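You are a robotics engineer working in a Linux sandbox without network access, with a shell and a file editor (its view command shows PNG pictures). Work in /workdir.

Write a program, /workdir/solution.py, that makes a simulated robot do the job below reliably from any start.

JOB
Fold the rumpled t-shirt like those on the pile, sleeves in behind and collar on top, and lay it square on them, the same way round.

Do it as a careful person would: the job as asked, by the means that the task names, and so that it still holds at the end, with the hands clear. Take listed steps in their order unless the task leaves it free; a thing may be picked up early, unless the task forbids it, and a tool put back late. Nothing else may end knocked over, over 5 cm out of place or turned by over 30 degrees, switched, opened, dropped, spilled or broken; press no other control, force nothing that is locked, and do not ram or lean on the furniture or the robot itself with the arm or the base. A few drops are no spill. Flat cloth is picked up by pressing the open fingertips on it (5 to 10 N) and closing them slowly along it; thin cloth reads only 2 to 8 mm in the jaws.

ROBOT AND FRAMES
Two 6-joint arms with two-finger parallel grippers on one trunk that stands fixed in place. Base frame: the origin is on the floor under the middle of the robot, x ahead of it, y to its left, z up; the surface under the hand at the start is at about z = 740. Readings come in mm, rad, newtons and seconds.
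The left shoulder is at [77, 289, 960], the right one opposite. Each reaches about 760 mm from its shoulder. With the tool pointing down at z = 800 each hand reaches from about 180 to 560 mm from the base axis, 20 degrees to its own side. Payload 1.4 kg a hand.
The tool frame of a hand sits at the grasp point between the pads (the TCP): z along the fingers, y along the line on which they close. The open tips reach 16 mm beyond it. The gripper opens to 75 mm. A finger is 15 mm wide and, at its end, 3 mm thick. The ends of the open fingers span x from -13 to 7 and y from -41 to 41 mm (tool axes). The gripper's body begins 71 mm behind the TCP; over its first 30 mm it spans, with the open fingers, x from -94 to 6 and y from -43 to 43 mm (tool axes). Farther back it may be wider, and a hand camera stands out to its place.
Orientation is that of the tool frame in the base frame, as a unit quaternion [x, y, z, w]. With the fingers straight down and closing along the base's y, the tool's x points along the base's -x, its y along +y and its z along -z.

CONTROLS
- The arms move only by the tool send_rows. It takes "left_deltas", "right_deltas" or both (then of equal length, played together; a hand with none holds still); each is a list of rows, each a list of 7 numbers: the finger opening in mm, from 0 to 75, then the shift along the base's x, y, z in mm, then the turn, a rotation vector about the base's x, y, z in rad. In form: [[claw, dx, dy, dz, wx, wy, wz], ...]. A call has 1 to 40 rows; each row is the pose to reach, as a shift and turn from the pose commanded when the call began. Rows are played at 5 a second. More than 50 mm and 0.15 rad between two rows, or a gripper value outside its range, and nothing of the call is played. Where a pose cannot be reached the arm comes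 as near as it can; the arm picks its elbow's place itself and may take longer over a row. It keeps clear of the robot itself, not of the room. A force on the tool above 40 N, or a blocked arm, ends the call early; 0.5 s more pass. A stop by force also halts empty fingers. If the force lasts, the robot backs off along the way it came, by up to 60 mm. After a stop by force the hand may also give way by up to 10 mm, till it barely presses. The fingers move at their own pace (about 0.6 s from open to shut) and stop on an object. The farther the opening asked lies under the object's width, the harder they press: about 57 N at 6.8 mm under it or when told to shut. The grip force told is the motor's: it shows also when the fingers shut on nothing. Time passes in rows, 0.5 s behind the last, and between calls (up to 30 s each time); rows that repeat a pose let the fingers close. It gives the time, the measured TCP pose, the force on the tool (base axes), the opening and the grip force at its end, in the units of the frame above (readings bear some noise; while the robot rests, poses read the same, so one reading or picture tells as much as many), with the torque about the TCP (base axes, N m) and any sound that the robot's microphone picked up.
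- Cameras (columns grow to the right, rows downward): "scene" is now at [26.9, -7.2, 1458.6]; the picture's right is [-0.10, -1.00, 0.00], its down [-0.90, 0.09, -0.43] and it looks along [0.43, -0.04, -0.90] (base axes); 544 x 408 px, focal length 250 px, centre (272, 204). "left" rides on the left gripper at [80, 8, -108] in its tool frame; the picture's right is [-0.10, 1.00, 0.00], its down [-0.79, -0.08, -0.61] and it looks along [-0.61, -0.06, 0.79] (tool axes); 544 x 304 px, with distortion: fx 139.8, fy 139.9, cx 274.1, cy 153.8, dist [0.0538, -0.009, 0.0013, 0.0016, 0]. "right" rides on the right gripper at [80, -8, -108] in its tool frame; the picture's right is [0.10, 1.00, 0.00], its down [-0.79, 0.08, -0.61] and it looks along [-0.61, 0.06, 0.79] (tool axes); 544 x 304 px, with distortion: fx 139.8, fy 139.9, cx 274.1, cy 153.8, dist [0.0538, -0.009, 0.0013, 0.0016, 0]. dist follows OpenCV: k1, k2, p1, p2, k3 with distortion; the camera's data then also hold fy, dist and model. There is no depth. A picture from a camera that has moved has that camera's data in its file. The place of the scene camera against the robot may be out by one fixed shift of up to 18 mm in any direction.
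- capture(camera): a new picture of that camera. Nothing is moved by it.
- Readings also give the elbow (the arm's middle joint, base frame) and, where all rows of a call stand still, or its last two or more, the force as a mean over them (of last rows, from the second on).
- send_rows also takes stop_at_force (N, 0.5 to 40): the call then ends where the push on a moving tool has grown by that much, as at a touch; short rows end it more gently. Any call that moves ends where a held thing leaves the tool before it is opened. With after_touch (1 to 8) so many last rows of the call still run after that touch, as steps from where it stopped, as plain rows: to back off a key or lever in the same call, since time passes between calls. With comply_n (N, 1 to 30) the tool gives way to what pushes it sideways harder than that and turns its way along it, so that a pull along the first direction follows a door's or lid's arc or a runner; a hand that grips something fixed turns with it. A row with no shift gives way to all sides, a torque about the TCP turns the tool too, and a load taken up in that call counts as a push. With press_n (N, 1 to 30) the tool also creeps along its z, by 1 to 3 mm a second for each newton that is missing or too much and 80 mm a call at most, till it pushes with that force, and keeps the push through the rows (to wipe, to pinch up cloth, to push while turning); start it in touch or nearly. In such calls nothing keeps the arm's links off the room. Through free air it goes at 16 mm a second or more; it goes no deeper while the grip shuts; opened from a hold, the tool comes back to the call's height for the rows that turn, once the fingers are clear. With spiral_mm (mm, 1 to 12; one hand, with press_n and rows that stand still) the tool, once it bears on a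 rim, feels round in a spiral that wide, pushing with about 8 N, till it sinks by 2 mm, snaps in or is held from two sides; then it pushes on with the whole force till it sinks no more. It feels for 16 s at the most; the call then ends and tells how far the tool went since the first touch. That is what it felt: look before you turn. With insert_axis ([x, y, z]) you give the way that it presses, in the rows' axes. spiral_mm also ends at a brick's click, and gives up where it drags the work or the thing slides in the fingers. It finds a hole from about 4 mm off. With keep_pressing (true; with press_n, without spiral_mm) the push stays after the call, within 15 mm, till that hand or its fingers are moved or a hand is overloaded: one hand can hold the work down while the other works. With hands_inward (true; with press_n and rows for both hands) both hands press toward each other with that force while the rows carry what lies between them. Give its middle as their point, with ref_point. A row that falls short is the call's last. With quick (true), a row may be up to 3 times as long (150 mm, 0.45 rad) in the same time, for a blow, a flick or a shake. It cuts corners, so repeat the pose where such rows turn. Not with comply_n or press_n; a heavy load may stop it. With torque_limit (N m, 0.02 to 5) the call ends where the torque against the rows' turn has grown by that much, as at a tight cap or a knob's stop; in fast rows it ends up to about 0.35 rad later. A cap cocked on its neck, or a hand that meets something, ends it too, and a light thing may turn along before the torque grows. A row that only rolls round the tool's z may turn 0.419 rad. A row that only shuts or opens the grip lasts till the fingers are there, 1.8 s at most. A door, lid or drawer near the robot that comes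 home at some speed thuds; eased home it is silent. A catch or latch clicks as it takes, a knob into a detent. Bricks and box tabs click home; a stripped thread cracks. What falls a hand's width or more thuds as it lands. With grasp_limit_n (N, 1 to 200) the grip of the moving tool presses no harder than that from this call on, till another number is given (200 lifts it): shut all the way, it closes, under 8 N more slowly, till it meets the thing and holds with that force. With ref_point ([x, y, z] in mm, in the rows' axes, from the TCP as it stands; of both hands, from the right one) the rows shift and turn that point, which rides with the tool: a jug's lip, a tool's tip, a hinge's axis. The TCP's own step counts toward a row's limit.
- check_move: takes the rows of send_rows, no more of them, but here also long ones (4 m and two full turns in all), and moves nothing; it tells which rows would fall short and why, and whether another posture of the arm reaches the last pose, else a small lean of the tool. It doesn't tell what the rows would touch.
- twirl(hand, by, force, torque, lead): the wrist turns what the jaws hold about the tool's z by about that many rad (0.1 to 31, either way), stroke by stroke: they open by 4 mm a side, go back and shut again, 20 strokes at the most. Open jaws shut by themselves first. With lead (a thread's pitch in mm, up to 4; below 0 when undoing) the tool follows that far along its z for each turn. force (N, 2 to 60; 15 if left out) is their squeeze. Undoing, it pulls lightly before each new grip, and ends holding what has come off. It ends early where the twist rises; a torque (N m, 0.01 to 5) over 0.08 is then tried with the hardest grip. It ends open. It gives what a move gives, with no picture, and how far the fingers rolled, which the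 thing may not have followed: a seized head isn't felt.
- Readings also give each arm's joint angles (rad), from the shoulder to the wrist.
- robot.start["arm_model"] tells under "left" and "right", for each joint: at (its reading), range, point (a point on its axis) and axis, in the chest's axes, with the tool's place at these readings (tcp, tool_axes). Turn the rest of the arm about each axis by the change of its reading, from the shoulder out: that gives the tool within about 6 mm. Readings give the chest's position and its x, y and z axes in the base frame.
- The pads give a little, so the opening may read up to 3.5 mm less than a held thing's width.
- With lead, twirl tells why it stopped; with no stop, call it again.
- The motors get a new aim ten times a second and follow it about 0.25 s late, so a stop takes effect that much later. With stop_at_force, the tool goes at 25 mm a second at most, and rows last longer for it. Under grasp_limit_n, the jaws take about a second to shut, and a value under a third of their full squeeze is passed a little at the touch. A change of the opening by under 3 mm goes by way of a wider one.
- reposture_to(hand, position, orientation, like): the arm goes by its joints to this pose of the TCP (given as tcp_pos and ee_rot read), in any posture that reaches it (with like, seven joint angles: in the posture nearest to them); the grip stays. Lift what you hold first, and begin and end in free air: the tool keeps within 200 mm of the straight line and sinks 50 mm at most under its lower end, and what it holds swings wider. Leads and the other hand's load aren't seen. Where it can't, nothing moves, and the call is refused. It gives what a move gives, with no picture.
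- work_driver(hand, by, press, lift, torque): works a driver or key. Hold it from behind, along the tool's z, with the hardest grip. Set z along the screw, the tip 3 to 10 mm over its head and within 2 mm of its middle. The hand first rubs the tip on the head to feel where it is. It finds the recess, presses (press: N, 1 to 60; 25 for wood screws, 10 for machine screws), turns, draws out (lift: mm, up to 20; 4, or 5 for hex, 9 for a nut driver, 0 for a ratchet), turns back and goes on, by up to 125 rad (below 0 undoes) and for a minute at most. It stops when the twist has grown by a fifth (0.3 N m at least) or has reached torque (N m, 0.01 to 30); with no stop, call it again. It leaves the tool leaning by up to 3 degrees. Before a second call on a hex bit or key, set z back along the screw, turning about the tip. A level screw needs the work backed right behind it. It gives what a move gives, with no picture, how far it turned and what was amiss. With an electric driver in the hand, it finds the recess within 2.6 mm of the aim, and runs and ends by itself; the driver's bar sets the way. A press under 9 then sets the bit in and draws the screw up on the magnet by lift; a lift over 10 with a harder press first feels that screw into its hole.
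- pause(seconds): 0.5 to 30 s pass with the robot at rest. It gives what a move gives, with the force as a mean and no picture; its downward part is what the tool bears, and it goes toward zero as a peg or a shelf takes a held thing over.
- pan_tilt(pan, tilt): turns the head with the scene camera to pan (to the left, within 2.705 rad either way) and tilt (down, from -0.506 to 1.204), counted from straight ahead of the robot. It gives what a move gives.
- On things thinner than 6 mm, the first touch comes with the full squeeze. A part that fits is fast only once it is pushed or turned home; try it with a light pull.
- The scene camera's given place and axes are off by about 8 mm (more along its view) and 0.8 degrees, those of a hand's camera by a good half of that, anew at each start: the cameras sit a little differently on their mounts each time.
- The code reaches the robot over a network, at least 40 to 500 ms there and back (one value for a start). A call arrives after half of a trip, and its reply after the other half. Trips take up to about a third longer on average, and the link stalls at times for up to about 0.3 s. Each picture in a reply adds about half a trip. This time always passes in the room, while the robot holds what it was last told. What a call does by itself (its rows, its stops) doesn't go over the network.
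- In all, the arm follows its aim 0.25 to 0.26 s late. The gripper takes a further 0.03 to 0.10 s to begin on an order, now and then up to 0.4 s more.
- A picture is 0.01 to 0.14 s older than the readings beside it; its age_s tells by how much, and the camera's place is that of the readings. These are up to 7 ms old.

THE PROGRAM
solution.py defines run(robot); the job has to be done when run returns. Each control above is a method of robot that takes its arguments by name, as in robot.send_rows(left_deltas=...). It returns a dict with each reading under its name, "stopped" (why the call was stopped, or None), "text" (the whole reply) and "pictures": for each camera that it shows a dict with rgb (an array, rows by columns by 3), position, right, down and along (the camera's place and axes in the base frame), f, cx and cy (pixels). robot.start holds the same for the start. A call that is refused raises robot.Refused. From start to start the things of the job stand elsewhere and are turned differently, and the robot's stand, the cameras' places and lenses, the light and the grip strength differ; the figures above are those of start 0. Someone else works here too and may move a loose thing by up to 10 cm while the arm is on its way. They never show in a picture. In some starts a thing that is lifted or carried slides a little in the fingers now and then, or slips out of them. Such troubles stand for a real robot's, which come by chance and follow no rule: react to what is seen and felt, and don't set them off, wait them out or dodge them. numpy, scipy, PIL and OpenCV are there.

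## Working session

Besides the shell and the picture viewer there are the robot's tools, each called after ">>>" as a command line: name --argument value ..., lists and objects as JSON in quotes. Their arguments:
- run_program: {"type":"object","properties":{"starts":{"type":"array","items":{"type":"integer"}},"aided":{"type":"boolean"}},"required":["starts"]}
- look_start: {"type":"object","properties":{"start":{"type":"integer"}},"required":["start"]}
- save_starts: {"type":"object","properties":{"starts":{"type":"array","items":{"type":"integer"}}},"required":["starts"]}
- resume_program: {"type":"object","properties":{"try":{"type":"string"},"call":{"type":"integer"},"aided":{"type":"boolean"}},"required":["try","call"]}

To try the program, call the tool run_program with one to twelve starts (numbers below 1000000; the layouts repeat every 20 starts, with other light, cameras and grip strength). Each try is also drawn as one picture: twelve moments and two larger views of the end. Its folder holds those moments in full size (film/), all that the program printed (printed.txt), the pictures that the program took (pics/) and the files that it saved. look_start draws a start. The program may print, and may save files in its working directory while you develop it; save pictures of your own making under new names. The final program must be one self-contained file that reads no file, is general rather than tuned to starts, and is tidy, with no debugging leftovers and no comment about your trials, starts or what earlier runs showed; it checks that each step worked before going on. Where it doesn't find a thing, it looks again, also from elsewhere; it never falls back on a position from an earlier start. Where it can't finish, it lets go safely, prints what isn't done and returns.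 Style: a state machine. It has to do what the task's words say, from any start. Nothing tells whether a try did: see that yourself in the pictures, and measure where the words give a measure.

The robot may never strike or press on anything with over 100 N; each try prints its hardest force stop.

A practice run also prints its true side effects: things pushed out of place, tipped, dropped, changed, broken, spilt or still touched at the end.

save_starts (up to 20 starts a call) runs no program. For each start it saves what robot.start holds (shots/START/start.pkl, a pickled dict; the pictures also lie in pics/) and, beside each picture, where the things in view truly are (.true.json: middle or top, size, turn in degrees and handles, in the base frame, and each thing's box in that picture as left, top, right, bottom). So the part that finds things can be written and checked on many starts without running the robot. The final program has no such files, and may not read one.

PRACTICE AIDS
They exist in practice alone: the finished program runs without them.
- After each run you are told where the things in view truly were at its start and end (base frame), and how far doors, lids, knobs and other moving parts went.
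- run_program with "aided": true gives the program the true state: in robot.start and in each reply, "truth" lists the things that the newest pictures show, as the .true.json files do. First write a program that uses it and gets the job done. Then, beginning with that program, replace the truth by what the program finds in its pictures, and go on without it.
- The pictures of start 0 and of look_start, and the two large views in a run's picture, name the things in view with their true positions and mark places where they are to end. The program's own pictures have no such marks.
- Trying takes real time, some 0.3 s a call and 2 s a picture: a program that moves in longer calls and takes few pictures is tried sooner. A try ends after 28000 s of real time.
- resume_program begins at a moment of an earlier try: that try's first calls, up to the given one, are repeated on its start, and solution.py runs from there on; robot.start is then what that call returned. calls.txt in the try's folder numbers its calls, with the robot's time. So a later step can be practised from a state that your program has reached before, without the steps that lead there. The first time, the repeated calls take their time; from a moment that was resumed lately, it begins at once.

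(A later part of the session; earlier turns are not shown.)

```bash
cd /workdir && ls dev && wc -l dev/*.py && cat dev/job.py
```

```text
arms.py
dbg.py
e.py
e007.py
e014.py
e015.py
e017.py
job.py
kin.py
last.py
lib0.py
mk.sh
mock.py
ops.py
ops014.py
ops017.py
shapes.py
shapes017.py
sheet.py
sight.py
sight017.py
sum.sh
t_9.py
t_col.py
t_fing.py
t_heap.py
t_pile.py
t_pr.py
t_reg.py
t_side.py
vis.py
   249 dev/arms.py
    50 dev/dbg.py
     4 dev/e.py
    31 dev/e007.py
    30 dev/e014.py
    42 dev/e015.py
    51 dev/e017.py
   341 dev/job.py
    23 dev/kin.py
    14 dev/last.py
   140 dev/lib0.py
    29 dev/mock.py
    95 dev/ops.py
    90 dev/ops014.py
    95 dev/ops017.py
   296 dev/shapes.py
   117 dev/shapes017.py
    17 dev/sheet.py
   155 dev/sight.py
   118 dev/sight017.py
    17 dev/t_9.py
    11 dev/t_col.py
    13 dev/t_fing.py
     7 dev/t_heap.py
     8 dev/t_pile.py
    19 dev/t_pr.py
    20 dev/t_reg.py
    11 dev/t_side.py
    31 dev/vis.py
  2124 total


# ---------------------------------------------------------------- skills

class Trouble(Exception):
    """A step did not come out as it should."""


@dataclass
class Pinch:
    spot: np.ndarray
    yaw: float
    opening: float = 60.0
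    tilt: float = 0.0


class Skills:
    """Looking, pinching, carrying and pushing; places are given in the scene camera's plan view."""

    def __init__(self, robot):
        self.robot = robot
        self.arms = Arms(robot, robot.pan_tilt(pan=0.0, tilt=1.0))
        self.arms = Bot(robot, self.arms.reading)  # DEV
        self.offsets = Offsets()
        self.mounts = {hand: np.zeros(3) for hand in HANDS}
        self.view = self.pile = self.shirt = None

    def move(self, *steps, **options):
        if not self.arms.move(*steps, **options):
            raise Trouble(self.arms.reading["stopped"] or "an arm fell short")

    def aim_at(self, hand, place, height):
        return at(place - self.offsets.get(hand, place), height)

    def place_of(self, hand):
        return self.arms.tip(hand)[:2] + self.offsets.get(hand, self.arms.tip(hand))

    def span(self):
        return float(np.linalg.norm(self.place_of("left") - self.place_of("right")))

    def shifted(self, hand, by, grip=None):
        return Aim(self.arms.tip(hand) + by, grip=grip, axes=self.arms.turn[hand])

    def holds(self, hand):
        return self.arms.grip[hand] == 0 and self.arms.opening(hand) > 1.3

    def carry(self, *steps, **options):
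        self.move(*steps, **options)
        if not all(map(self.holds, HANDS)):
            raise Trouble("the shirt slipped from a hand")

    def picture(self, camera="scene"):
        reply = self.robot.capture(camera=camera)
        self.arms.told(camera, reply)  # DEV
        picture = Picture(reply["pictures"][camera])
        if camera in HANDS:
            picture.place += self.arms.felt(camera)[1] @ self.mounts[camera]
        return picture

    def park(self):
        self.arms.move({h: Aim([230, 560 * SIDE[h], 1010.0], 0.3 * SIDE[h], 75) for h in HANDS}, speed=235)

    def look(self):
        """Finds the pile and the loose shirt with the arms out of the way, turning the head if need be."""
        self.park()
        for pan, tilt in ((0.0, 1.0), (-0.3, 0.95), (0.2, 1.1)):
            if pan:
                self.robot.pan_tilt(pan=pan, tilt=tilt)
            self.view = self.picture()
            if pan:
                self.robot.pan_tilt(pan=0.0, tilt=1.0)
            pile = find_pile(self.view, self.shirt)
            shirt = find_shirt(self.view, pile) if pile else None
            if shirt is not None:
                self.pile, self.shirt = pile, shirt
                print('LOOK', pile.centre, round(pile.yaw, 2), 't', self.arms.reading['time_s'])  # DEV
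                return
        raise Trouble("the pile and the shirt are not both in sight")

    def things_moved(self):
        """Whether there is cloth now where the last look showed none."""
        before = depth_in(self.view.cloth_at(4))
        fresh = self.picture().cloth_at(4) & (before < -14) & (before > -110)
        print('  moved', fresh.sum() * CELL**2)  # DEV
        return fresh.sum() * CELL**2 > V.get('moved', 1e9)

    def sight_hand(self, hand, picture, tip, learn):
        """The hand's offset as its picture of the shirt tells it."""
        guess = self.offsets.get(hand, tip)
        offset, sureness, match = hand_offset(picture, tip, depth_in(filled(self.shirt)), guess)
        print('  reg', hand[0], guess, offset, round(match, 2))  # DEV
        if match < 0.75:
            return guess
        if learn:
            self.offsets.add(hand, tip, offset, sureness)
        return offset

    def pinch(self, pinches, press, learn=False, lift=35.0):
        """Pinches the shirt with both hands; False if something moved before they got there."""
        arms = self.arms
        places = {h: self.aim_at(h, p.spot, 0)[:2] for h, p in pinches.items()}

        def over(height, hands, wider=None, **step):
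            return {**step, **{h: Aim(at(places[h], height),
                                      axes=level_axes(h, at(places[h], 10), pinches[h].yaw, pinches[h].tilt),
                                      grip=None if wider is None else min(75.0, pinches[h].opening + wider)) for h in hands}}

        self.move(over(130, HANDS, 0), over(55, HANDS), speed=235)
        if self.things_moved():
            self.move(over(130, HANDS))
            return False
        for hand in HANDS:
            tip = arms.felt_tip(hand)
            offset = self.sight_hand(hand, self.picture(hand), tip, learn)
            places[hand] = pinches[hand].spot - offset - (tip - arms.tip(hand))[:2]
        empty = HANDS
        for attempt in range(2):
            self.move(over(40, empty, 12 * attempt), over(2, empty), speed=110)
            arms.show('press', empty)  # DEV
            self.shut_on_cloth(empty, press + 4 * attempt)
            arms.show('closed', empty)  # DEV
            self.move(over(lift, empty), speed=90)
            arms.show('up', empty)  # DEV
            empty = [hand for hand in HANDS if not self.holds(hand)]
            if not empty:
                return True
        raise Trouble("the fingers caught no cloth")

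    def shut_on_cloth(self, hands, press):
        shut = {hand: Aim(grip=0) for hand in hands}
        if not self.arms.move({"rows": 3, **{hand: Aim() for hand in hands}}, {"rows": 8, **shut}, press_n=press):
            self.move(shut)
        for hand in hands:
            self.arms.adopt(hand)

    def let_go(self, sweep=(0, 0)):
        """Opens the fingers just off the cloth and draws them out of it."""
        self.arms.move({h: Aim(grip=V.get('rel', 24)) for h in HANDS},
                       {"speed": 120, **{h: self.shifted(h, [*sweep, 12]) for h in HANDS}},
                       {h: self.shifted(h, [*sweep, 65], 60) for h in HANDS})

    def push_pile(self, stroke, opening=0.0):
        """Slides the pile with the right hand's fingers, just clear of the table."""
        def step(share, gap, height, speed=110.0):
            place, push = stroke.finger(self.pile, share, gap)
            tip = self.aim_at("right", place, height)
            return {"speed": speed, "right": Aim(tip, within_roll("right", tip, push + math.pi), opening)}

        print('STROKE', stroke.face, int(stroke.aside), int(stroke.way), '->', stroke.pile_after(self.pile).centre, round(stroke.pile_after(self.pile).yaw, 2))  # DEV
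        self.move(step(0, 50, 140, 235), step(0, 50, 50, 200), step(0, 45, 9))
        self.arms.show('push0', ['right'])  # DEV
        self.arms.move(*[step(share, 5, 9 + V.get('rise', 4) * share) for share in np.linspace(0, 1, 7)])
        self.arms.show('push1', ['right'])  # DEV
        back = -30 * toward(stroke.finger(self.pile, 1, 0)[1])
        back[0] = max(back[0], 245 - self.arms.tip("right")[0])
        self.arms.move({"right": self.shifted("right", [*back, 8])})
        self.move({"right": self.shifted("right", [10, 0, 130])})
        self.pile = stroke.pile_after(self.pile)

    def drag_pile(self, by):
        """Slides the bare pile with the right hand's fingertips on its middle."""
        def step(place, height):
            return {"right": Aim(self.aim_at("right", place, PILE_HEIGHT + height), bearing("right", self.pile.centre), 75)}

        print('DRAG', by)  # DEV
        self.move(step(self.pile.centre, 90), step(self.pile.centre, 30), {"speed": 100, **step(self.pile.centre, -3)})
        self.arms.move({"rows": 3, "right": Aim()}, step(self.pile.centre + by + 12 * unit(by), -3), speed=80, press_n=9)
        self.arms.show('drag', ['right'])  # DEV
        self.arms.adopt("right")
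        self.move({"right": self.shifted("right", [0, 0, 90])})


# ---------------------------------------------------------------- the job

HALVED_YAW = -1.27  # the shirt folded once lies with its collar to the right, where both hands reach its near side
WORK_PLACE = Box(np.array([515.0, -345.0]), -1.05, PILE_LENGTH, PILE_WIDTH)  # both hands reach over the pile here
FOLD_LINE = 139.0  # from the shirt's middle to where its sides are folded in


class Job(Skills):
    """Each state is a method that does one step, checks it and gives the next state."""

    def __init__(self, robot):
        super().__init__(robot)
        self.home = None

    def survey(self):
        self.look()
        for hand in HANDS:
            self.mounts[hand] = mount_error(Picture(self.robot.capture(camera=hand)["pictures"][hand]), hand, *self.arms.felt(hand))
        print('mounts', self.mounts)  # DEV
        return self.spread

    def spread(self):
        """Lifts the shirt by the corners of its hem and draws it out flat toward the robot."""
        spots = hem_spots(self.shirt)
        if spots is None:
            raise Trouble("the hem's corners do not show")
        if not self.pinch({h: Pinch(p, bearing(h, p)) for h, p in spots.items()}, 7, learn=True):
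            return self.survey
        middle = max(0.0, self.pile.corners()[:, 1].max() + 330)

        def both(x, height, span=420.0, **step):
            return {**step, **{h: Aim(at([x, middle + SIDE[h] * span / 2], height), 0.0) for h in HANDS}}

        self.carry(both(560, 250, 400), both(500, 500), both(500, 720))
        self.carry(both(600, 650), both(760, 470), both(670, 430), both(330, 70), both(285, 22, speed=120), speed=210)
        self.let_go()
        sights = {h: (self.picture(h), self.arms.felt_tip(h)) for h in HANDS}
        self.arms.move({h: self.shifted(h, [10, 0, 70]) for h in HANDS})
        self.look()
        for hand, sight in sights.items():
            self.sight_hand(hand, *sight, learn=True)
        return self.halve

    def halve(self):
        """Lifts the shirt by both seams and lays it down folded once, the hem's half underneath."""
        spots = waist_spots(self.shirt)
        if spots is None:
            raise Trouble("the shirt does not lie spread")
        if not self.pinch({"left": Pinch(spots["left"], 0.0), "right": Pinch(spots["right"], 0.3)}, 7):
            return self.survey
        middle, span = (self.arms.tip("left") + self.arms.tip("right"))[:2] / 2, self.span() - 4
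        end = Box(np.array([255.0, 215.0]) + across(toward(HALVED_YAW)) * span / 2, HALVED_YAW, 0, 0)

        def both(centre, yaw, height, tilt=0.0, **step):
            left, right = (at(centre + SIDE[h] * span / 2 * across(toward(yaw)), height) for h in HANDS)
            roll = max(yaw + 0.3, bearing("right", right) - 1.6)
            return {**step, "left": Aim(left, yaw),
                    "right": Aim(right, axes=tool_axes(roll, tilt, 1.75)) if tilt else Aim(right, roll)}

        self.carry(both(middle, 0.0, 330, speed=200), both(end.point(385, 0), end.yaw, 410, speed=180), {"rows": 1})
        self.arms.show('hang')  # DEV
        self.carry(both(end.point(378, 0), end.yaw, V.get('td', 375)), both(end.point(170, 0), end.yaw, 205, 0.4),
                   both(end.point(15, 0), end.yaw, 45, 0.6), both(end.centre, end.yaw, 22, 0.6, speed=100), speed=190)
        self.let_go()
        self.arms.move({"left": self.shifted("left", [10, 0, 65]), "right": self.shifted("right", [20, -110, 20])})
        self.move({"right": Aim([300, -100, 950], -0.3)})
        self.look()
        return self.fetch_pile

    def fetch_pile(self):
        """Slides and turns the pile to where both hands reach over it."""
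        self.home = self.home or self.pile
        for _ in range(6):
            turn, miss = wrap(WORK_PLACE.yaw - self.pile.yaw), WORK_PLACE.centre - self.pile.centre
            if turn < -0.2:
                radius = np.clip(miss[1] / (math.sin(self.pile.yaw) - math.sin(WORK_PLACE.yaw)), 175, 330)
                stroke = Stroke("right", PILE_GYRATION / radius, -turn * radius)
                first = [stroke.lack_of_room(self.pile)[0],
                         min(0, WORK_PLACE.centre[1] + 5 - stroke.pile_after(self.pile).centre[1])]
                if np.linalg.norm(first) > 10:
                    self.drag_pile(first + 15 * unit(first))
                else:
                    self.push_pile(stroke)
            elif np.abs(miss).max() > 27:
                self.drag_pile(miss)
            else:
                return self.take_up
            self.look()
        raise Trouble("the pile does not come within reach")

    def take_up(self):
        """Pinches both layers on the line where the near side folds in, at the fold and at the shoulder."""
        halved = find_halved(self.view, self.shirt, HALVED_YAW)
        if halved is None:
            raise Trouble("the shirt does not lie folded once")
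        pinches = {"left": Pinch(halved.point(22, -FOLD_LINE), halved.yaw, V.get('opl', 60), V.get('tl', 0.55)),
                   "right": Pinch(halved.point(V.get('sh', 285), -FOLD_LINE), halved.yaw, 75, 0.08)}
        if not self.pinch(pinches, V.get('press', 11), lift=70):
            return self.survey
        self.picture(); self.picture('left'); self.picture('right')  # DEV
        return self.lay_on_pile

    def lay_on_pile(self):
        """Trails the far side out over the pile and comes back over it, so that both sides end up behind."""
        span, away = self.span() + V.get('tight', 6), across(toward(HALVED_YAW))
        self.carry(*[{h: Aim(at(self.arms.tip(h)[:2] + out * away, height)) for h in HANDS} for out, height in ((60, 250), (100, 480))])
        shift, beyond = np.array([-160.0, 0.0]), np.zeros(2)

        def both(out, height, skew=0.0, least=0.0, **step):
            for hand, ahead in zip(HANDS, (0, span)):
                place = self.pile.point(shift[0] + ahead, out - FOLD_LINE + SIDE[hand] * skew)
                tip = self.aim_at(hand, place, PILE_HEIGHT + height)
                step[hand] = Aim(tip, self.pile.yaw)
                if V.get('lean') and hand == 'right': step[hand] = Aim(tip, axes=leaning_axes(hand, tip, self.pile.yaw, self.pile.yaw + 1.4, V['lean']))  # DEV
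            return step

        self.carry(both(60, 510), {"rows": 2}, speed=170)
        for attempt in range(3):
            self.arms.show('hang')  # DEV
            high, skew = 232 + np.clip(2.2 * beyond.mean() - shift[1], -70, 70), np.clip(beyond[0] - beyond[1], -30, 30)
            self.carry(both(110, 440), both(260, 100 + high, skew / 2), both(365, high, skew), speed=200)
            self.picture()  # DEV
            self.carry(both(232, 232), both(15 + shift[1], 42, speed=170), both(shift[1], 26, speed=100), speed=200)
            self.arms.show('laid')  # DEV
            packet = find_packet(self.picture(), self.pile)
            print('PACKET', packet)  # DEV
            if attempt == 2:
                break
            if packet:
                shift -= 0.7 * np.clip(packet.shift, -45, 45)
                beyond -= 0.7 * np.clip(packet.far, -35, 35)
            self.carry(both(60, 200), both(100, 400), both(60, 510), {"rows": 2})
        self.picture('left'); self.picture('right')  # DEV
        self.let_go(-V.get('sweep', 12) * across(toward(self.pile.yaw)))
        self.picture('left'); self.picture('right')  # DEV
        self.arms.move({h: self.shifted(h, [10, 10, 70]) for h in HANDS}, {"left": Aim([330, 0, 980], -0.5)})
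        return self.inspect

    def inspect(self):
        self.park()
        packet = find_packet(self.picture(), self.pile)
        print('FINAL', packet)  # DEV
        return self.return_pile

    def return_pile(self):
        """Slides the pile back to where it stood."""
        for _ in range(5):
            if np.linalg.norm(self.pile.centre - self.home.centre) < 25 and abs(wrap(self.pile.yaw - self.home.yaw)) < 0.2:
                return None
            self.push_pile(plan_stroke(self.pile, self.home), V.get('pop', 0))
            self.park()
            found = outlines(footprint(self.picture(), PILE_HEIGHT + 19), 50000)
            box = fit_box(min(found, key=lambda o: np.linalg.norm(o.mean(axis=0) - self.pile.centre)), self.pile.yaw)
            self.pile = replace(self.pile, centre=box.point(14, 4), yaw=box.yaw)
            print('STACK', self.pile.centre, round(box.yaw, 2), int(box.length), int(box.width), 'home', self.home.centre, round(self.home.yaw, 2))  # DEV
        return None


def run(robot):
    variant(robot)  # DEV
    job = Job(robot)
    state = job.survey
    while state:
        try:
            state = state()
        except Trouble as trouble:
            print("FAIL", state.__name__, trouble)
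            job.picture()  # DEV
            return
```

```bash
cd /workdir && cat dev/arms.py && cat dev/sight.py
```

```text
import math
from dataclasses import dataclass, replace
from itertools import product

import cv2
import numpy as np
from scipy.ndimage import gaussian_filter1d, map_coordinates, maximum_filter1d
from scipy.optimize import least_squares
from scipy.spatial.transform import Rotation

HANDS = ("left", "right")
SIDE = {"left": 1.0, "right": -1.0}
TABLE_Z = 740.0

# ---------------------------------------------------------------- arms

SHOULDER_Z = 960.0
UPPER_ARM, FOREARM, FOREARM_BEND = 264.0, 252.24, 0.2402
TIP = np.array([-3.0, 0.0, 16.0])  # middle of the fingertips in the tool frame
JOINT_RANGE = np.array([[-2.58, 3.02], [-1.535, 2.059], [0.40, 3.054],
                        [-1.535, 1.535], [0.035, 3.106], [-2.059, 2.059]])


def unit(v):
    v = np.asarray(v, float)
    return v / max(np.linalg.norm(v), 1e-9)


def heading(v):
    return math.atan2(v[1], v[0])


def toward(angle):
    return np.array([math.cos(angle), math.sin(angle)])


def wrap(angle):
    return (angle + math.pi) % (2 * math.pi) - math.pi


def at(xy, height):
    """The point at this height over the table."""
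    return np.array([xy[0], xy[1], TABLE_Z + height])


def spin(vector):
    return cv2.Rodrigues(np.asarray(vector, float))[0]


def spin_of(matrix):
    return Rotation.from_matrix(matrix).as_rotvec()


def arm_foot(hand):
    return np.array([60.0, 300.0 * SIDE[hand]])


def bearing(hand, point):
    return heading(np.asarray(point[:2]) - arm_foot(hand))


def tool_axes(yaw, tilt=0.0, lean=0.0):
    """Fingers down and turned by yaw, their tips then raised by tilt toward the heading lean."""
    c, s = math.cos(yaw), math.sin(yaw)
    upright = np.array([[-c, -s, 0], [-s, c, 0], [0, 0, -1.0]])
    return spin([tilt * math.sin(lean), -tilt * math.cos(lean), 0]) @ upright


def yaw_of(axes):
    tilt, lean = math.acos(np.clip(-axes[2, 2], -1, 1)), heading(axes[:, 2])
    return heading(-spin([-tilt * math.sin(lean), tilt * math.cos(lean), 0]) @ axes[:, 0])


def joint_angles(hand, tip, axes):
    """Inverse kinematics; out of reach, the elbow's angle runs on under its range."""
    x, z = axes[:, 0], axes[:, 2]
    wrist = tip - 182.3 * z - 41.0 * x - [*arm_foot(hand), SHOULDER_Z]
    swing = heading(wrist)
    out = np.array([math.cos(swing), math.sin(swing), 0])
    pitch = math.atan2(-z[2], z @ out)
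    r = wrist @ out - 20 - 74 * math.cos(pitch)
    h = wrist[2] + 74 * math.sin(pitch)
    beyond = max(0.0, math.hypot(r, h) - (UPPER_ARM + FOREARM - 0.01))
    d = max(math.hypot(r, h) - beyond, 20.0)
    shoulder = math.pi / 2 - math.atan2(h, r) - math.acos((UPPER_ARM**2 + d * d - FOREARM**2) / (2 * UPPER_ARM * d))
    elbow = FOREARM_BEND + math.acos((d * d - UPPER_ARM**2 - FOREARM**2) / (2 * UPPER_ARM * FOREARM))
    unrolled = -math.sin(pitch) * out - [0, 0, math.cos(pitch)]
    roll = math.atan2(-unrolled @ axes[:, 1], unrolled @ x)
    aside = math.asin(np.clip(z[1] * out[0] - z[0] * out[1], -1, 1))
    return np.array([-SIDE[hand] * swing, shoulder, elbow - beyond / 100, pitch - shoulder - elbow + math.pi / 2,
                     math.pi / 2 + SIDE[hand] * aside, -SIDE[hand] * roll])


def slack(hand, tip, axes):
    """How far the arm is from the ends of its joints, the roll aside; under 0 it cannot take the pose."""
    q = joint_angles(hand, tip, axes)
    room = np.minimum(q - JOINT_RANGE[:, 0], JOINT_RANGE[:, 1] - q)
    return min(room[0], room[1], room[2] / 3, room[3], room[4])


def least_tilt(hand, tip, axes_for, tilts, wanted=0.15):
    """The first of the tilts that leaves the wanted slack, else the one that leaves most."""
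    rooms = []
    for i, tilt in enumerate(tilts):
        rooms.append(slack(hand, tip, axes_for(tilt)))
        if rooms[-1] >= wanted:
            return tilt if i == 0 else float(np.interp(wanted, rooms[-2:], tilts[i - 1:i + 1]))
    return tilts[int(np.argmax(rooms))]


def within_roll(hand, tip, yaw):
    """The nearest yaw that the wrist can roll to."""
    return bearing(hand, tip) + float(np.clip(wrap(yaw - bearing(hand, tip)), -1.85, 1.85))


def easy_axes(hand, tip, yaw, least=0.0):
    """The tool as upright as the arm comfortably allows, leaning in the plane of the arm."""
    yaw = within_roll(hand, tip, yaw)
    radius = np.linalg.norm(tip[:2] - arm_foot(hand))
    lean = bearing(hand, tip)
    for _ in range(3):
        lean = bearing(hand, tip) + math.asin(41.0 * math.sin(yaw - lean) / max(radius, 60.0))
    least = max(least, np.interp(tip[2], [950, 1100, 1300, 1410, 1540], [0, 0.6, 1.5, 2.0, 2.3]))
    tilt = least_tilt(hand, tip, lambda t: tool_axes(yaw, t, lean), np.arange(least, least + 1.6, 0.08))
    return tool_axes(yaw, tilt, lean)


def leaning_axes(hand, tip, yaw, lean, least=0.0):
    """The tool leaning as nearly toward the heading lean as the arm allows."""
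    for share in np.linspace(1, 0.2, 5):
        way = bearing(hand, tip) + share * wrap(lean - bearing(hand, tip))
        axes = tool_axes(yaw, least_tilt(hand, tip, lambda t: tool_axes(yaw, t, way), np.arange(least, 1.7, 0.08)), way)
        if slack(hand, tip, axes) > 0.1 and abs(joint_angles(hand, tip, axes)[5]) < 1.9:
            return axes
    return easy_axes(hand, tip, yaw)


def level_axes(hand, tip, yaw, least=0.0):
    """The tool as upright as the arm allows with both fingertips at one height."""
    yaw = within_roll(hand, tip, yaw)
    way = 1.0 if math.cos(yaw - bearing(hand, tip)) >= 0 else -1.0
    tilt = least_tilt(hand, tip, lambda t: tool_axes(yaw, t, yaw), way * np.arange(least, 0.81, 0.08))
    return tool_axes(yaw, tilt, yaw)


@dataclass
class Aim:
    """Where a hand is to go; what is None stays as it is."""
    tip: object = None
    yaw: float = None
    grip: float = None
    axes: object = None


class Arms:
    """Moves both hands by their fingertips and keeps track of what was commanded."""

    def __init__(self, robot, reading):
        self.robot, self.reading = robot, reading
        self.tcp, self.turn, self.grip = {}, {}, {}
        for hand in HANDS:
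            self.adopt(hand)
            self.grip[hand] = 0.0 if self.opening(hand) < 12 else min(75.0, self.opening(hand))

    def felt(self, hand):
        return np.array(self.reading[hand + "_tcp_pos"]), Rotation.from_quat(self.reading[hand + "_ee_rot"]).as_matrix()

    def adopt(self, hand):
        self.tcp[hand], self.turn[hand] = self.felt(hand)

    def tip(self, hand):
        return self.tcp[hand] + self.turn[hand] @ TIP

    def felt_tip(self, hand):
        tcp, axes = self.felt(hand)
        return tcp + axes @ TIP

    def opening(self, hand):
        return self.reading[hand + "_opening"]

    @staticmethod
    def leg(hand, start, aim):
        """The way from a (tip, axes, grip) to an aim, as a function of the share gone."""
        tip0, axes0, grip0 = start
        grip1 = grip0 if aim.grip is None else aim.grip
        if aim.tip is None and aim.yaw is None and aim.axes is None:
            return lambda t: (tip0, axes0, grip0 + t * (grip1 - grip0))
        tip1 = tip0 if aim.tip is None else np.asarray(aim.tip, float)
        yaw0 = yaw_of(axes0)
        yaw1 = yaw_of(aim.axes) if aim.axes is not None else yaw0 if aim.yaw is None else aim.yaw
        yaw0, yaw1 = (bearing(hand, p) + wrap(y - bearing(hand, p)) for p, y in ((tip0, yaw0), (tip1, yaw1)))
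        off0 = spin_of(axes0 @ easy_axes(hand, tip0, yaw0).T)
        off1 = np.zeros(3) if aim.axes is None else spin_of(aim.axes @ easy_axes(hand, tip1, yaw1).T)

        def pose(t):
            tip = tip0 + t * (tip1 - tip0)
            easy, off = easy_axes(hand, tip, yaw0 + t * (yaw1 - yaw0)), off0 + t * (off1 - off0)
            share = least_tilt(hand, tip, lambda k: spin(k * off) @ easy, np.linspace(1, 0, 6), wanted=0.03)
            return tip, spin(share * off) @ easy, grip0 + t * (grip1 - grip0)

        return pose

    def plan(self, steps, speed):
        """Rows that lead through the steps, evenly paced and within the limits of a row."""
        hands = [h for h in HANDS if any(h in step for step in steps)]
        rows = [{h: (self.tip(h), self.turn[h], self.grip[h]) for h in hands}]
        shares = np.linspace(0, 1, 13)
        for step in steps:
            legs = {h: self.leg(h, rows[-1][h], step.get(h, Aim())) for h in hands}
            cost = np.full(len(shares) - 1, step.get("rows", 1) / (len(shares) - 1))
            for hand, leg in legs.items():
                poses = [leg(t) for t in shares]
                joints = np.array([joint_angles(hand, *pose[:2]) for pose in poses])
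                for i, (a, b) in enumerate(zip(poses, poses[1:])):
                    cost[i] = max(cost[i], np.linalg.norm(b[0] - a[0]) / (0.2 * step.get("speed", speed)),
                                  np.linalg.norm(spin_of(b[1] @ a[1].T)) / 0.135,
                                  np.abs(joints[i + 1] - joints[i]).max() / 0.3)
            total = np.concatenate([[0], np.cumsum(cost)])
            for t in np.interp(np.linspace(0, total[-1], math.ceil(total[-1] - 1e-6) + 1)[1:], total, shares):
                rows += self.split(rows[-1], {h: leg(t) for h, leg in legs.items()})
        return rows[1:]

    @staticmethod
    def split(a, b):
        """Row b, led up to by more rows if it lies too far from row a."""
        turns = {h: spin_of(b[h][1] @ a[h][1].T) for h in a}
        n = max(math.ceil(max(np.linalg.norm(turns[h]) / 0.148, np.linalg.norm(b[h][0] - a[h][0]) / 47, 1)) for h in a)
        return [{h: (a[h][0] + k / n * (b[h][0] - a[h][0]), spin(k / n * turns[h]) @ a[h][1], b[h][2]) for h in a}
                for k in range(1, n + 1)]

    def send(self, rows, **options):
        deltas = {h + "_deltas": [[float(v) for v in (grip, *(tip - axes @ TIP - self.tcp[h]),
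                                                      *spin_of(axes @ self.turn[h].T))]
                                  for tip, axes, grip in (row[h] for row in rows)] for h in rows[0]}
        self.reading = self.robot.send_rows(**deltas, **options)
        for hand, (tip, axes, grip) in rows[-1].items():
            self.tcp[hand], self.turn[hand] = tip - axes @ TIP, axes
            fell_short = hand + " hand out of reach" in self.reading["text"]
            if self.reading["stopped"] or np.linalg.norm(self.felt_tip(hand) - tip) > (12 if fell_short else 45):
                self.adopt(hand)
            if not self.reading["stopped"]:
                self.grip[hand] = grip
        return not self.reading["stopped"] and all(np.linalg.norm(self.tip(h) - rows[-1][h][0]) < 30 for h in rows[-1])

    def move(self, *steps, speed=220.0, **options):
        """Goes through the steps, each a dict of an Aim per hand and maybe its own "speed" or least "rows"."""
        rows = self.plan(steps, speed)
        return all(self.send(rows[k:k + 40], **options) for k in range(0, len(rows), 40))



# ---------------------------------------------------------------- sight

CELL = 2.0  # mm per cell of a plan view
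PLAN_LOW, PLAN_HIGH = np.array([100.0, -900.0]), np.array([1000.0, 900.0])
PLAN = np.stack(np.meshgrid(*(np.arange(a, b, CELL) for a, b in zip(PLAN_LOW, PLAN_HIGH)), indexing="ij"), -1)

# The open fingers as the left hand's camera sees them against the tool's y-z plane
FINGER_OUTLINES = np.array([[[-64, -40], [-54, -18], [-48, 0], [-45.5, 24], [-42.5, 24], [-35, 0], [-27, -40]],
                            [[30, -40], [34, 0], [40, 25], [44.5, 25], [48, 0], [52, -20], [62, -40]]])


def across(v):
    """The vector turned a quarter to the left."""
    v = np.asarray(v, float)
    return np.stack([-v[..., 1], v[..., 0]], -1)


def disc(radius):
    return cv2.getStructuringElement(cv2.MORPH_ELLIPSE, (2 * round(radius) + 1,) * 2)


def sample(plan, points):
    cells = (np.asarray(points, float) - PLAN_LOW) / CELL
    return map_coordinates(plan, cells.reshape(-1, 2).T, float, order=1, mode="nearest").reshape(cells.shape[:-1])


def depth_in(mask):
    """For each cell how far it lies inside the mask, in mm; outside it is negative."""
    inside, outside = (cv2.distanceTransform(np.uint8(m), cv2.DIST_L2, cv2.DIST_MASK_PRECISE) for m in (mask, ~mask))
    return cv2.GaussianBlur(CELL * np.where(mask, inside - 0.5, 0.5 - outside), (0, 0), 1.0)


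def filled(polygon):
    cells = np.int32(np.round(16 * (np.asarray(polygon) - PLAN_LOW)[:, ::-1] / CELL))
    return cv2.fillPoly(np.zeros(PLAN.shape[:2], np.uint8), [cells], 1, shift=4) > 0


def outlines(mask, least_area):
    """The outlines in a plan view, anticlockwise from above, the largest first."""
    found = cv2.findContours(np.uint8(mask), cv2.RETR_EXTERNAL, cv2.CHAIN_APPROX_NONE)[0]
    found = sorted((c for c in found if cv2.contourArea(c) * CELL**2 > least_area), key=cv2.contourArea, reverse=True)
    return [PLAN_LOW + CELL * c[:, 0, ::-1] for c in found]


class Picture:
    """A camera's picture, with what is cloth and what is bare table in it."""

    def __init__(self, data):
        self.rgb = np.asarray(data["rgb"])
        self.place = np.array(data["position"], float)
        self.axes = np.array([data["right"], data["down"], data["along"]], float).T
        self.lens = np.array([[data["f"], 0, data["cx"] - 0.5], [0, data.get("fy", data["f"]), data["cy"] - 0.5], [0, 0, 1]])
        self.distortion = np.array(data.get("dist", np.zeros(5)), float)
        colour = cv2.GaussianBlur(np.float32(self.rgb), (0, 0), 0.7) + 8
        tint = np.log(colour[..., 2] / colour[..., 0])
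        bluish = (tint > 0.15) & (colour[..., 2] > 60)
        self.tint = tint - (np.median(tint[bluish]) if bluish.sum() > 200 else 0.4)  # 0 on cloth, -0.9 on wood
        self.light = colour.mean(axis=2)
        sure = cv2.morphologyEx(np.uint8(self.tint > -0.25), cv2.MORPH_OPEN, np.ones((2, 2)))
        self.cloth = np.where(cv2.dilate(sure, disc(3)), self.tint + 0.5, -0.4).astype(np.float32)

    def rays(self, pixels):
        flat = cv2.undistortPoints(np.float64(pixels).reshape(-1, 1, 2), self.lens, self.distortion)[:, 0]
        return np.column_stack([flat, np.ones(len(flat))]) @ self.axes.T

    def pixels(self, points):
        seen = np.float64((points - self.place) @ self.axes).reshape(-1, 3)
        found = cv2.projectPoints(seen, np.zeros(3), np.zeros(3), self.lens, self.distortion)[0]
        return found.reshape(*np.shape(points)[:-1], 2)

    def plan(self, image, height, beyond=0):
        """An image of the scene camera as seen from straight above, true for things at this height."""
        seen = (np.dstack([PLAN, np.full(PLAN.shape[:2], TABLE_Z + height)]) - self.place) @ self.axes @ self.lens.T
        pixels = np.float32(seen[..., :2] / np.maximum(seen[..., 2:], 1.0))
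        return cv2.remap(image, pixels, None, cv2.INTER_LINEAR, borderValue=beyond)

    def cloth_at(self, height):
        return self.plan(self.cloth, height, -1) > 0

    def cloth_edges(self):
        """The pixels where cloth ends on bare table, and for each a pixel just outside."""
        found = cv2.findContours(np.uint8(self.cloth > 0), cv2.RETR_EXTERNAL, cv2.CHAIN_APPROX_NONE)[0]
        edges, outside = [np.zeros((0, 2))], [np.zeros((0, 2))]
        for line in (np.float64(c[:, 0]) for c in found if len(c) > 60):
            along = np.roll(line, -3, 0) - np.roll(line, 3, 0)
            out = across(along) / np.maximum(np.linalg.norm(along, axis=1, keepdims=True), 1)
            tint, light = (map_coordinates(m, (line + 5 * out).T[::-1], order=1) for m in (self.tint, self.light))
            bare = (tint < -0.68) & (light > 65)
            edges.append((line + 0.5 * out)[bare])
            outside.append((line + 2 * out)[bare])
        return np.vstack(edges), np.vstack(outside)


def hit(origin, rays, height):
    """Where rays come down to a height over the table."""
    return origin[:2] + rays[:, :2] * ((origin[2] - TABLE_Z - height) / np.maximum(-rays[:, 2:], 1e-3))


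def mount_error(picture, hand, tcp, axes):
    """How far a hand's camera sits from its given place, in tool axes, told from the outline of the open fingers."""
    edge, outward = [], []
    for corners in FINGER_OUTLINES:
        for a, b in zip(corners, corners[1:]):
            edge += [a + t * (b - a) for t in np.linspace(0.1, 0.9, 4)]
            outward += [unit(across(b - a))] * 4
    edge, outward = (np.insert(np.array(p) * [SIDE[hand], 1], 0, 0, axis=1) @ axes.T for p in (edge, outward))
    bright = np.log(cv2.GaussianBlur(np.float32(picture.rgb), (0, 0), 0.7).max(axis=2) + 8)

    def contrast(shifts):
        points = tcp + edge - (shifts @ axes.T)[:, None]
        outer, inner = (map_coordinates(bright, picture.pixels(points + way * outward).T[::-1], order=1) for way in (1, -1))
        return np.tanh(3 * (outer - inner)).mean(axis=0)

    best = np.zeros(3)
    for steps in (np.arange(-12, 13, 2.0), np.arange(-2, 2.1, 0.5)):
        shifts = best + np.array(list(product(steps, repeat=3)))
        best = shifts[np.argmax(contrast(shifts))]
    return best if contrast(best[None])[0] > 0.3 else np.zeros(3)


def hand_offset(picture, tip, depth, guess, heights=(4.0, 4.0)):
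    """Matches the cloth's edges in a hand's picture with a plan view; heights are of the near and the far edges.

    Gives how far the fingertips lie, in that view, from where they are read, the inverse covariance of that,
    and the share of the edges that match.
    """
    nothing = guess, np.zeros((2, 2)), 0.0
    edges, outside = (p[::3] for p in picture.cloth_edges())
    if len(edges) < 12:
        return nothing
    rays = picture.rays(edges)
    out = hit(picture.place, picture.rays(outside), 0) - hit(picture.place, rays, 0)
    slope = np.sum(out * rays[:, :2], axis=1) / np.maximum(np.linalg.norm(out, axis=1), 1e-6) / -rays[:, 2]
    height = np.where(slope < 0, *heights)[:, None]
    points = hit(picture.place, rays, height)
    away = np.linalg.norm(points - tip[:2], axis=1)
    near = (away < 230) & (sample(depth, points + guess) > -55)
    if near.sum() < 12:
        return nothing
    rays, height, doubt = rays[near], height[near], (2.5 + away / 50 + np.maximum(10 * slope, -3 * slope))[near]

    def misses(p):
        turn = spin(p[3:])
        return sample(depth, hit(tip + p[:3] + turn @ (picture.place - tip), rays @ turn.T, height)) / doubt

    def costs(p):
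        miss = misses(p)
        return np.concatenate([0.6 * miss / (1 + (miss / 2) ** 2) ** 0.25, (p - first) / [14, 14, 3, 0.04, 0.04, 0.04]])

    first = np.concatenate([guess, np.zeros(4)])
    fit = least_squares(costs, first, x_scale=[5, 5, 5, 0.03, 0.03, 0.03], max_nfev=25)
    sureness = np.linalg.inv(np.linalg.inv(fit.jac.T @ fit.jac)[:2, :2]) - np.eye(2) / 14.5**2
    return fit.x[:2], sureness, float(np.mean(np.abs(misses(fit.x)) < 1.5))
```

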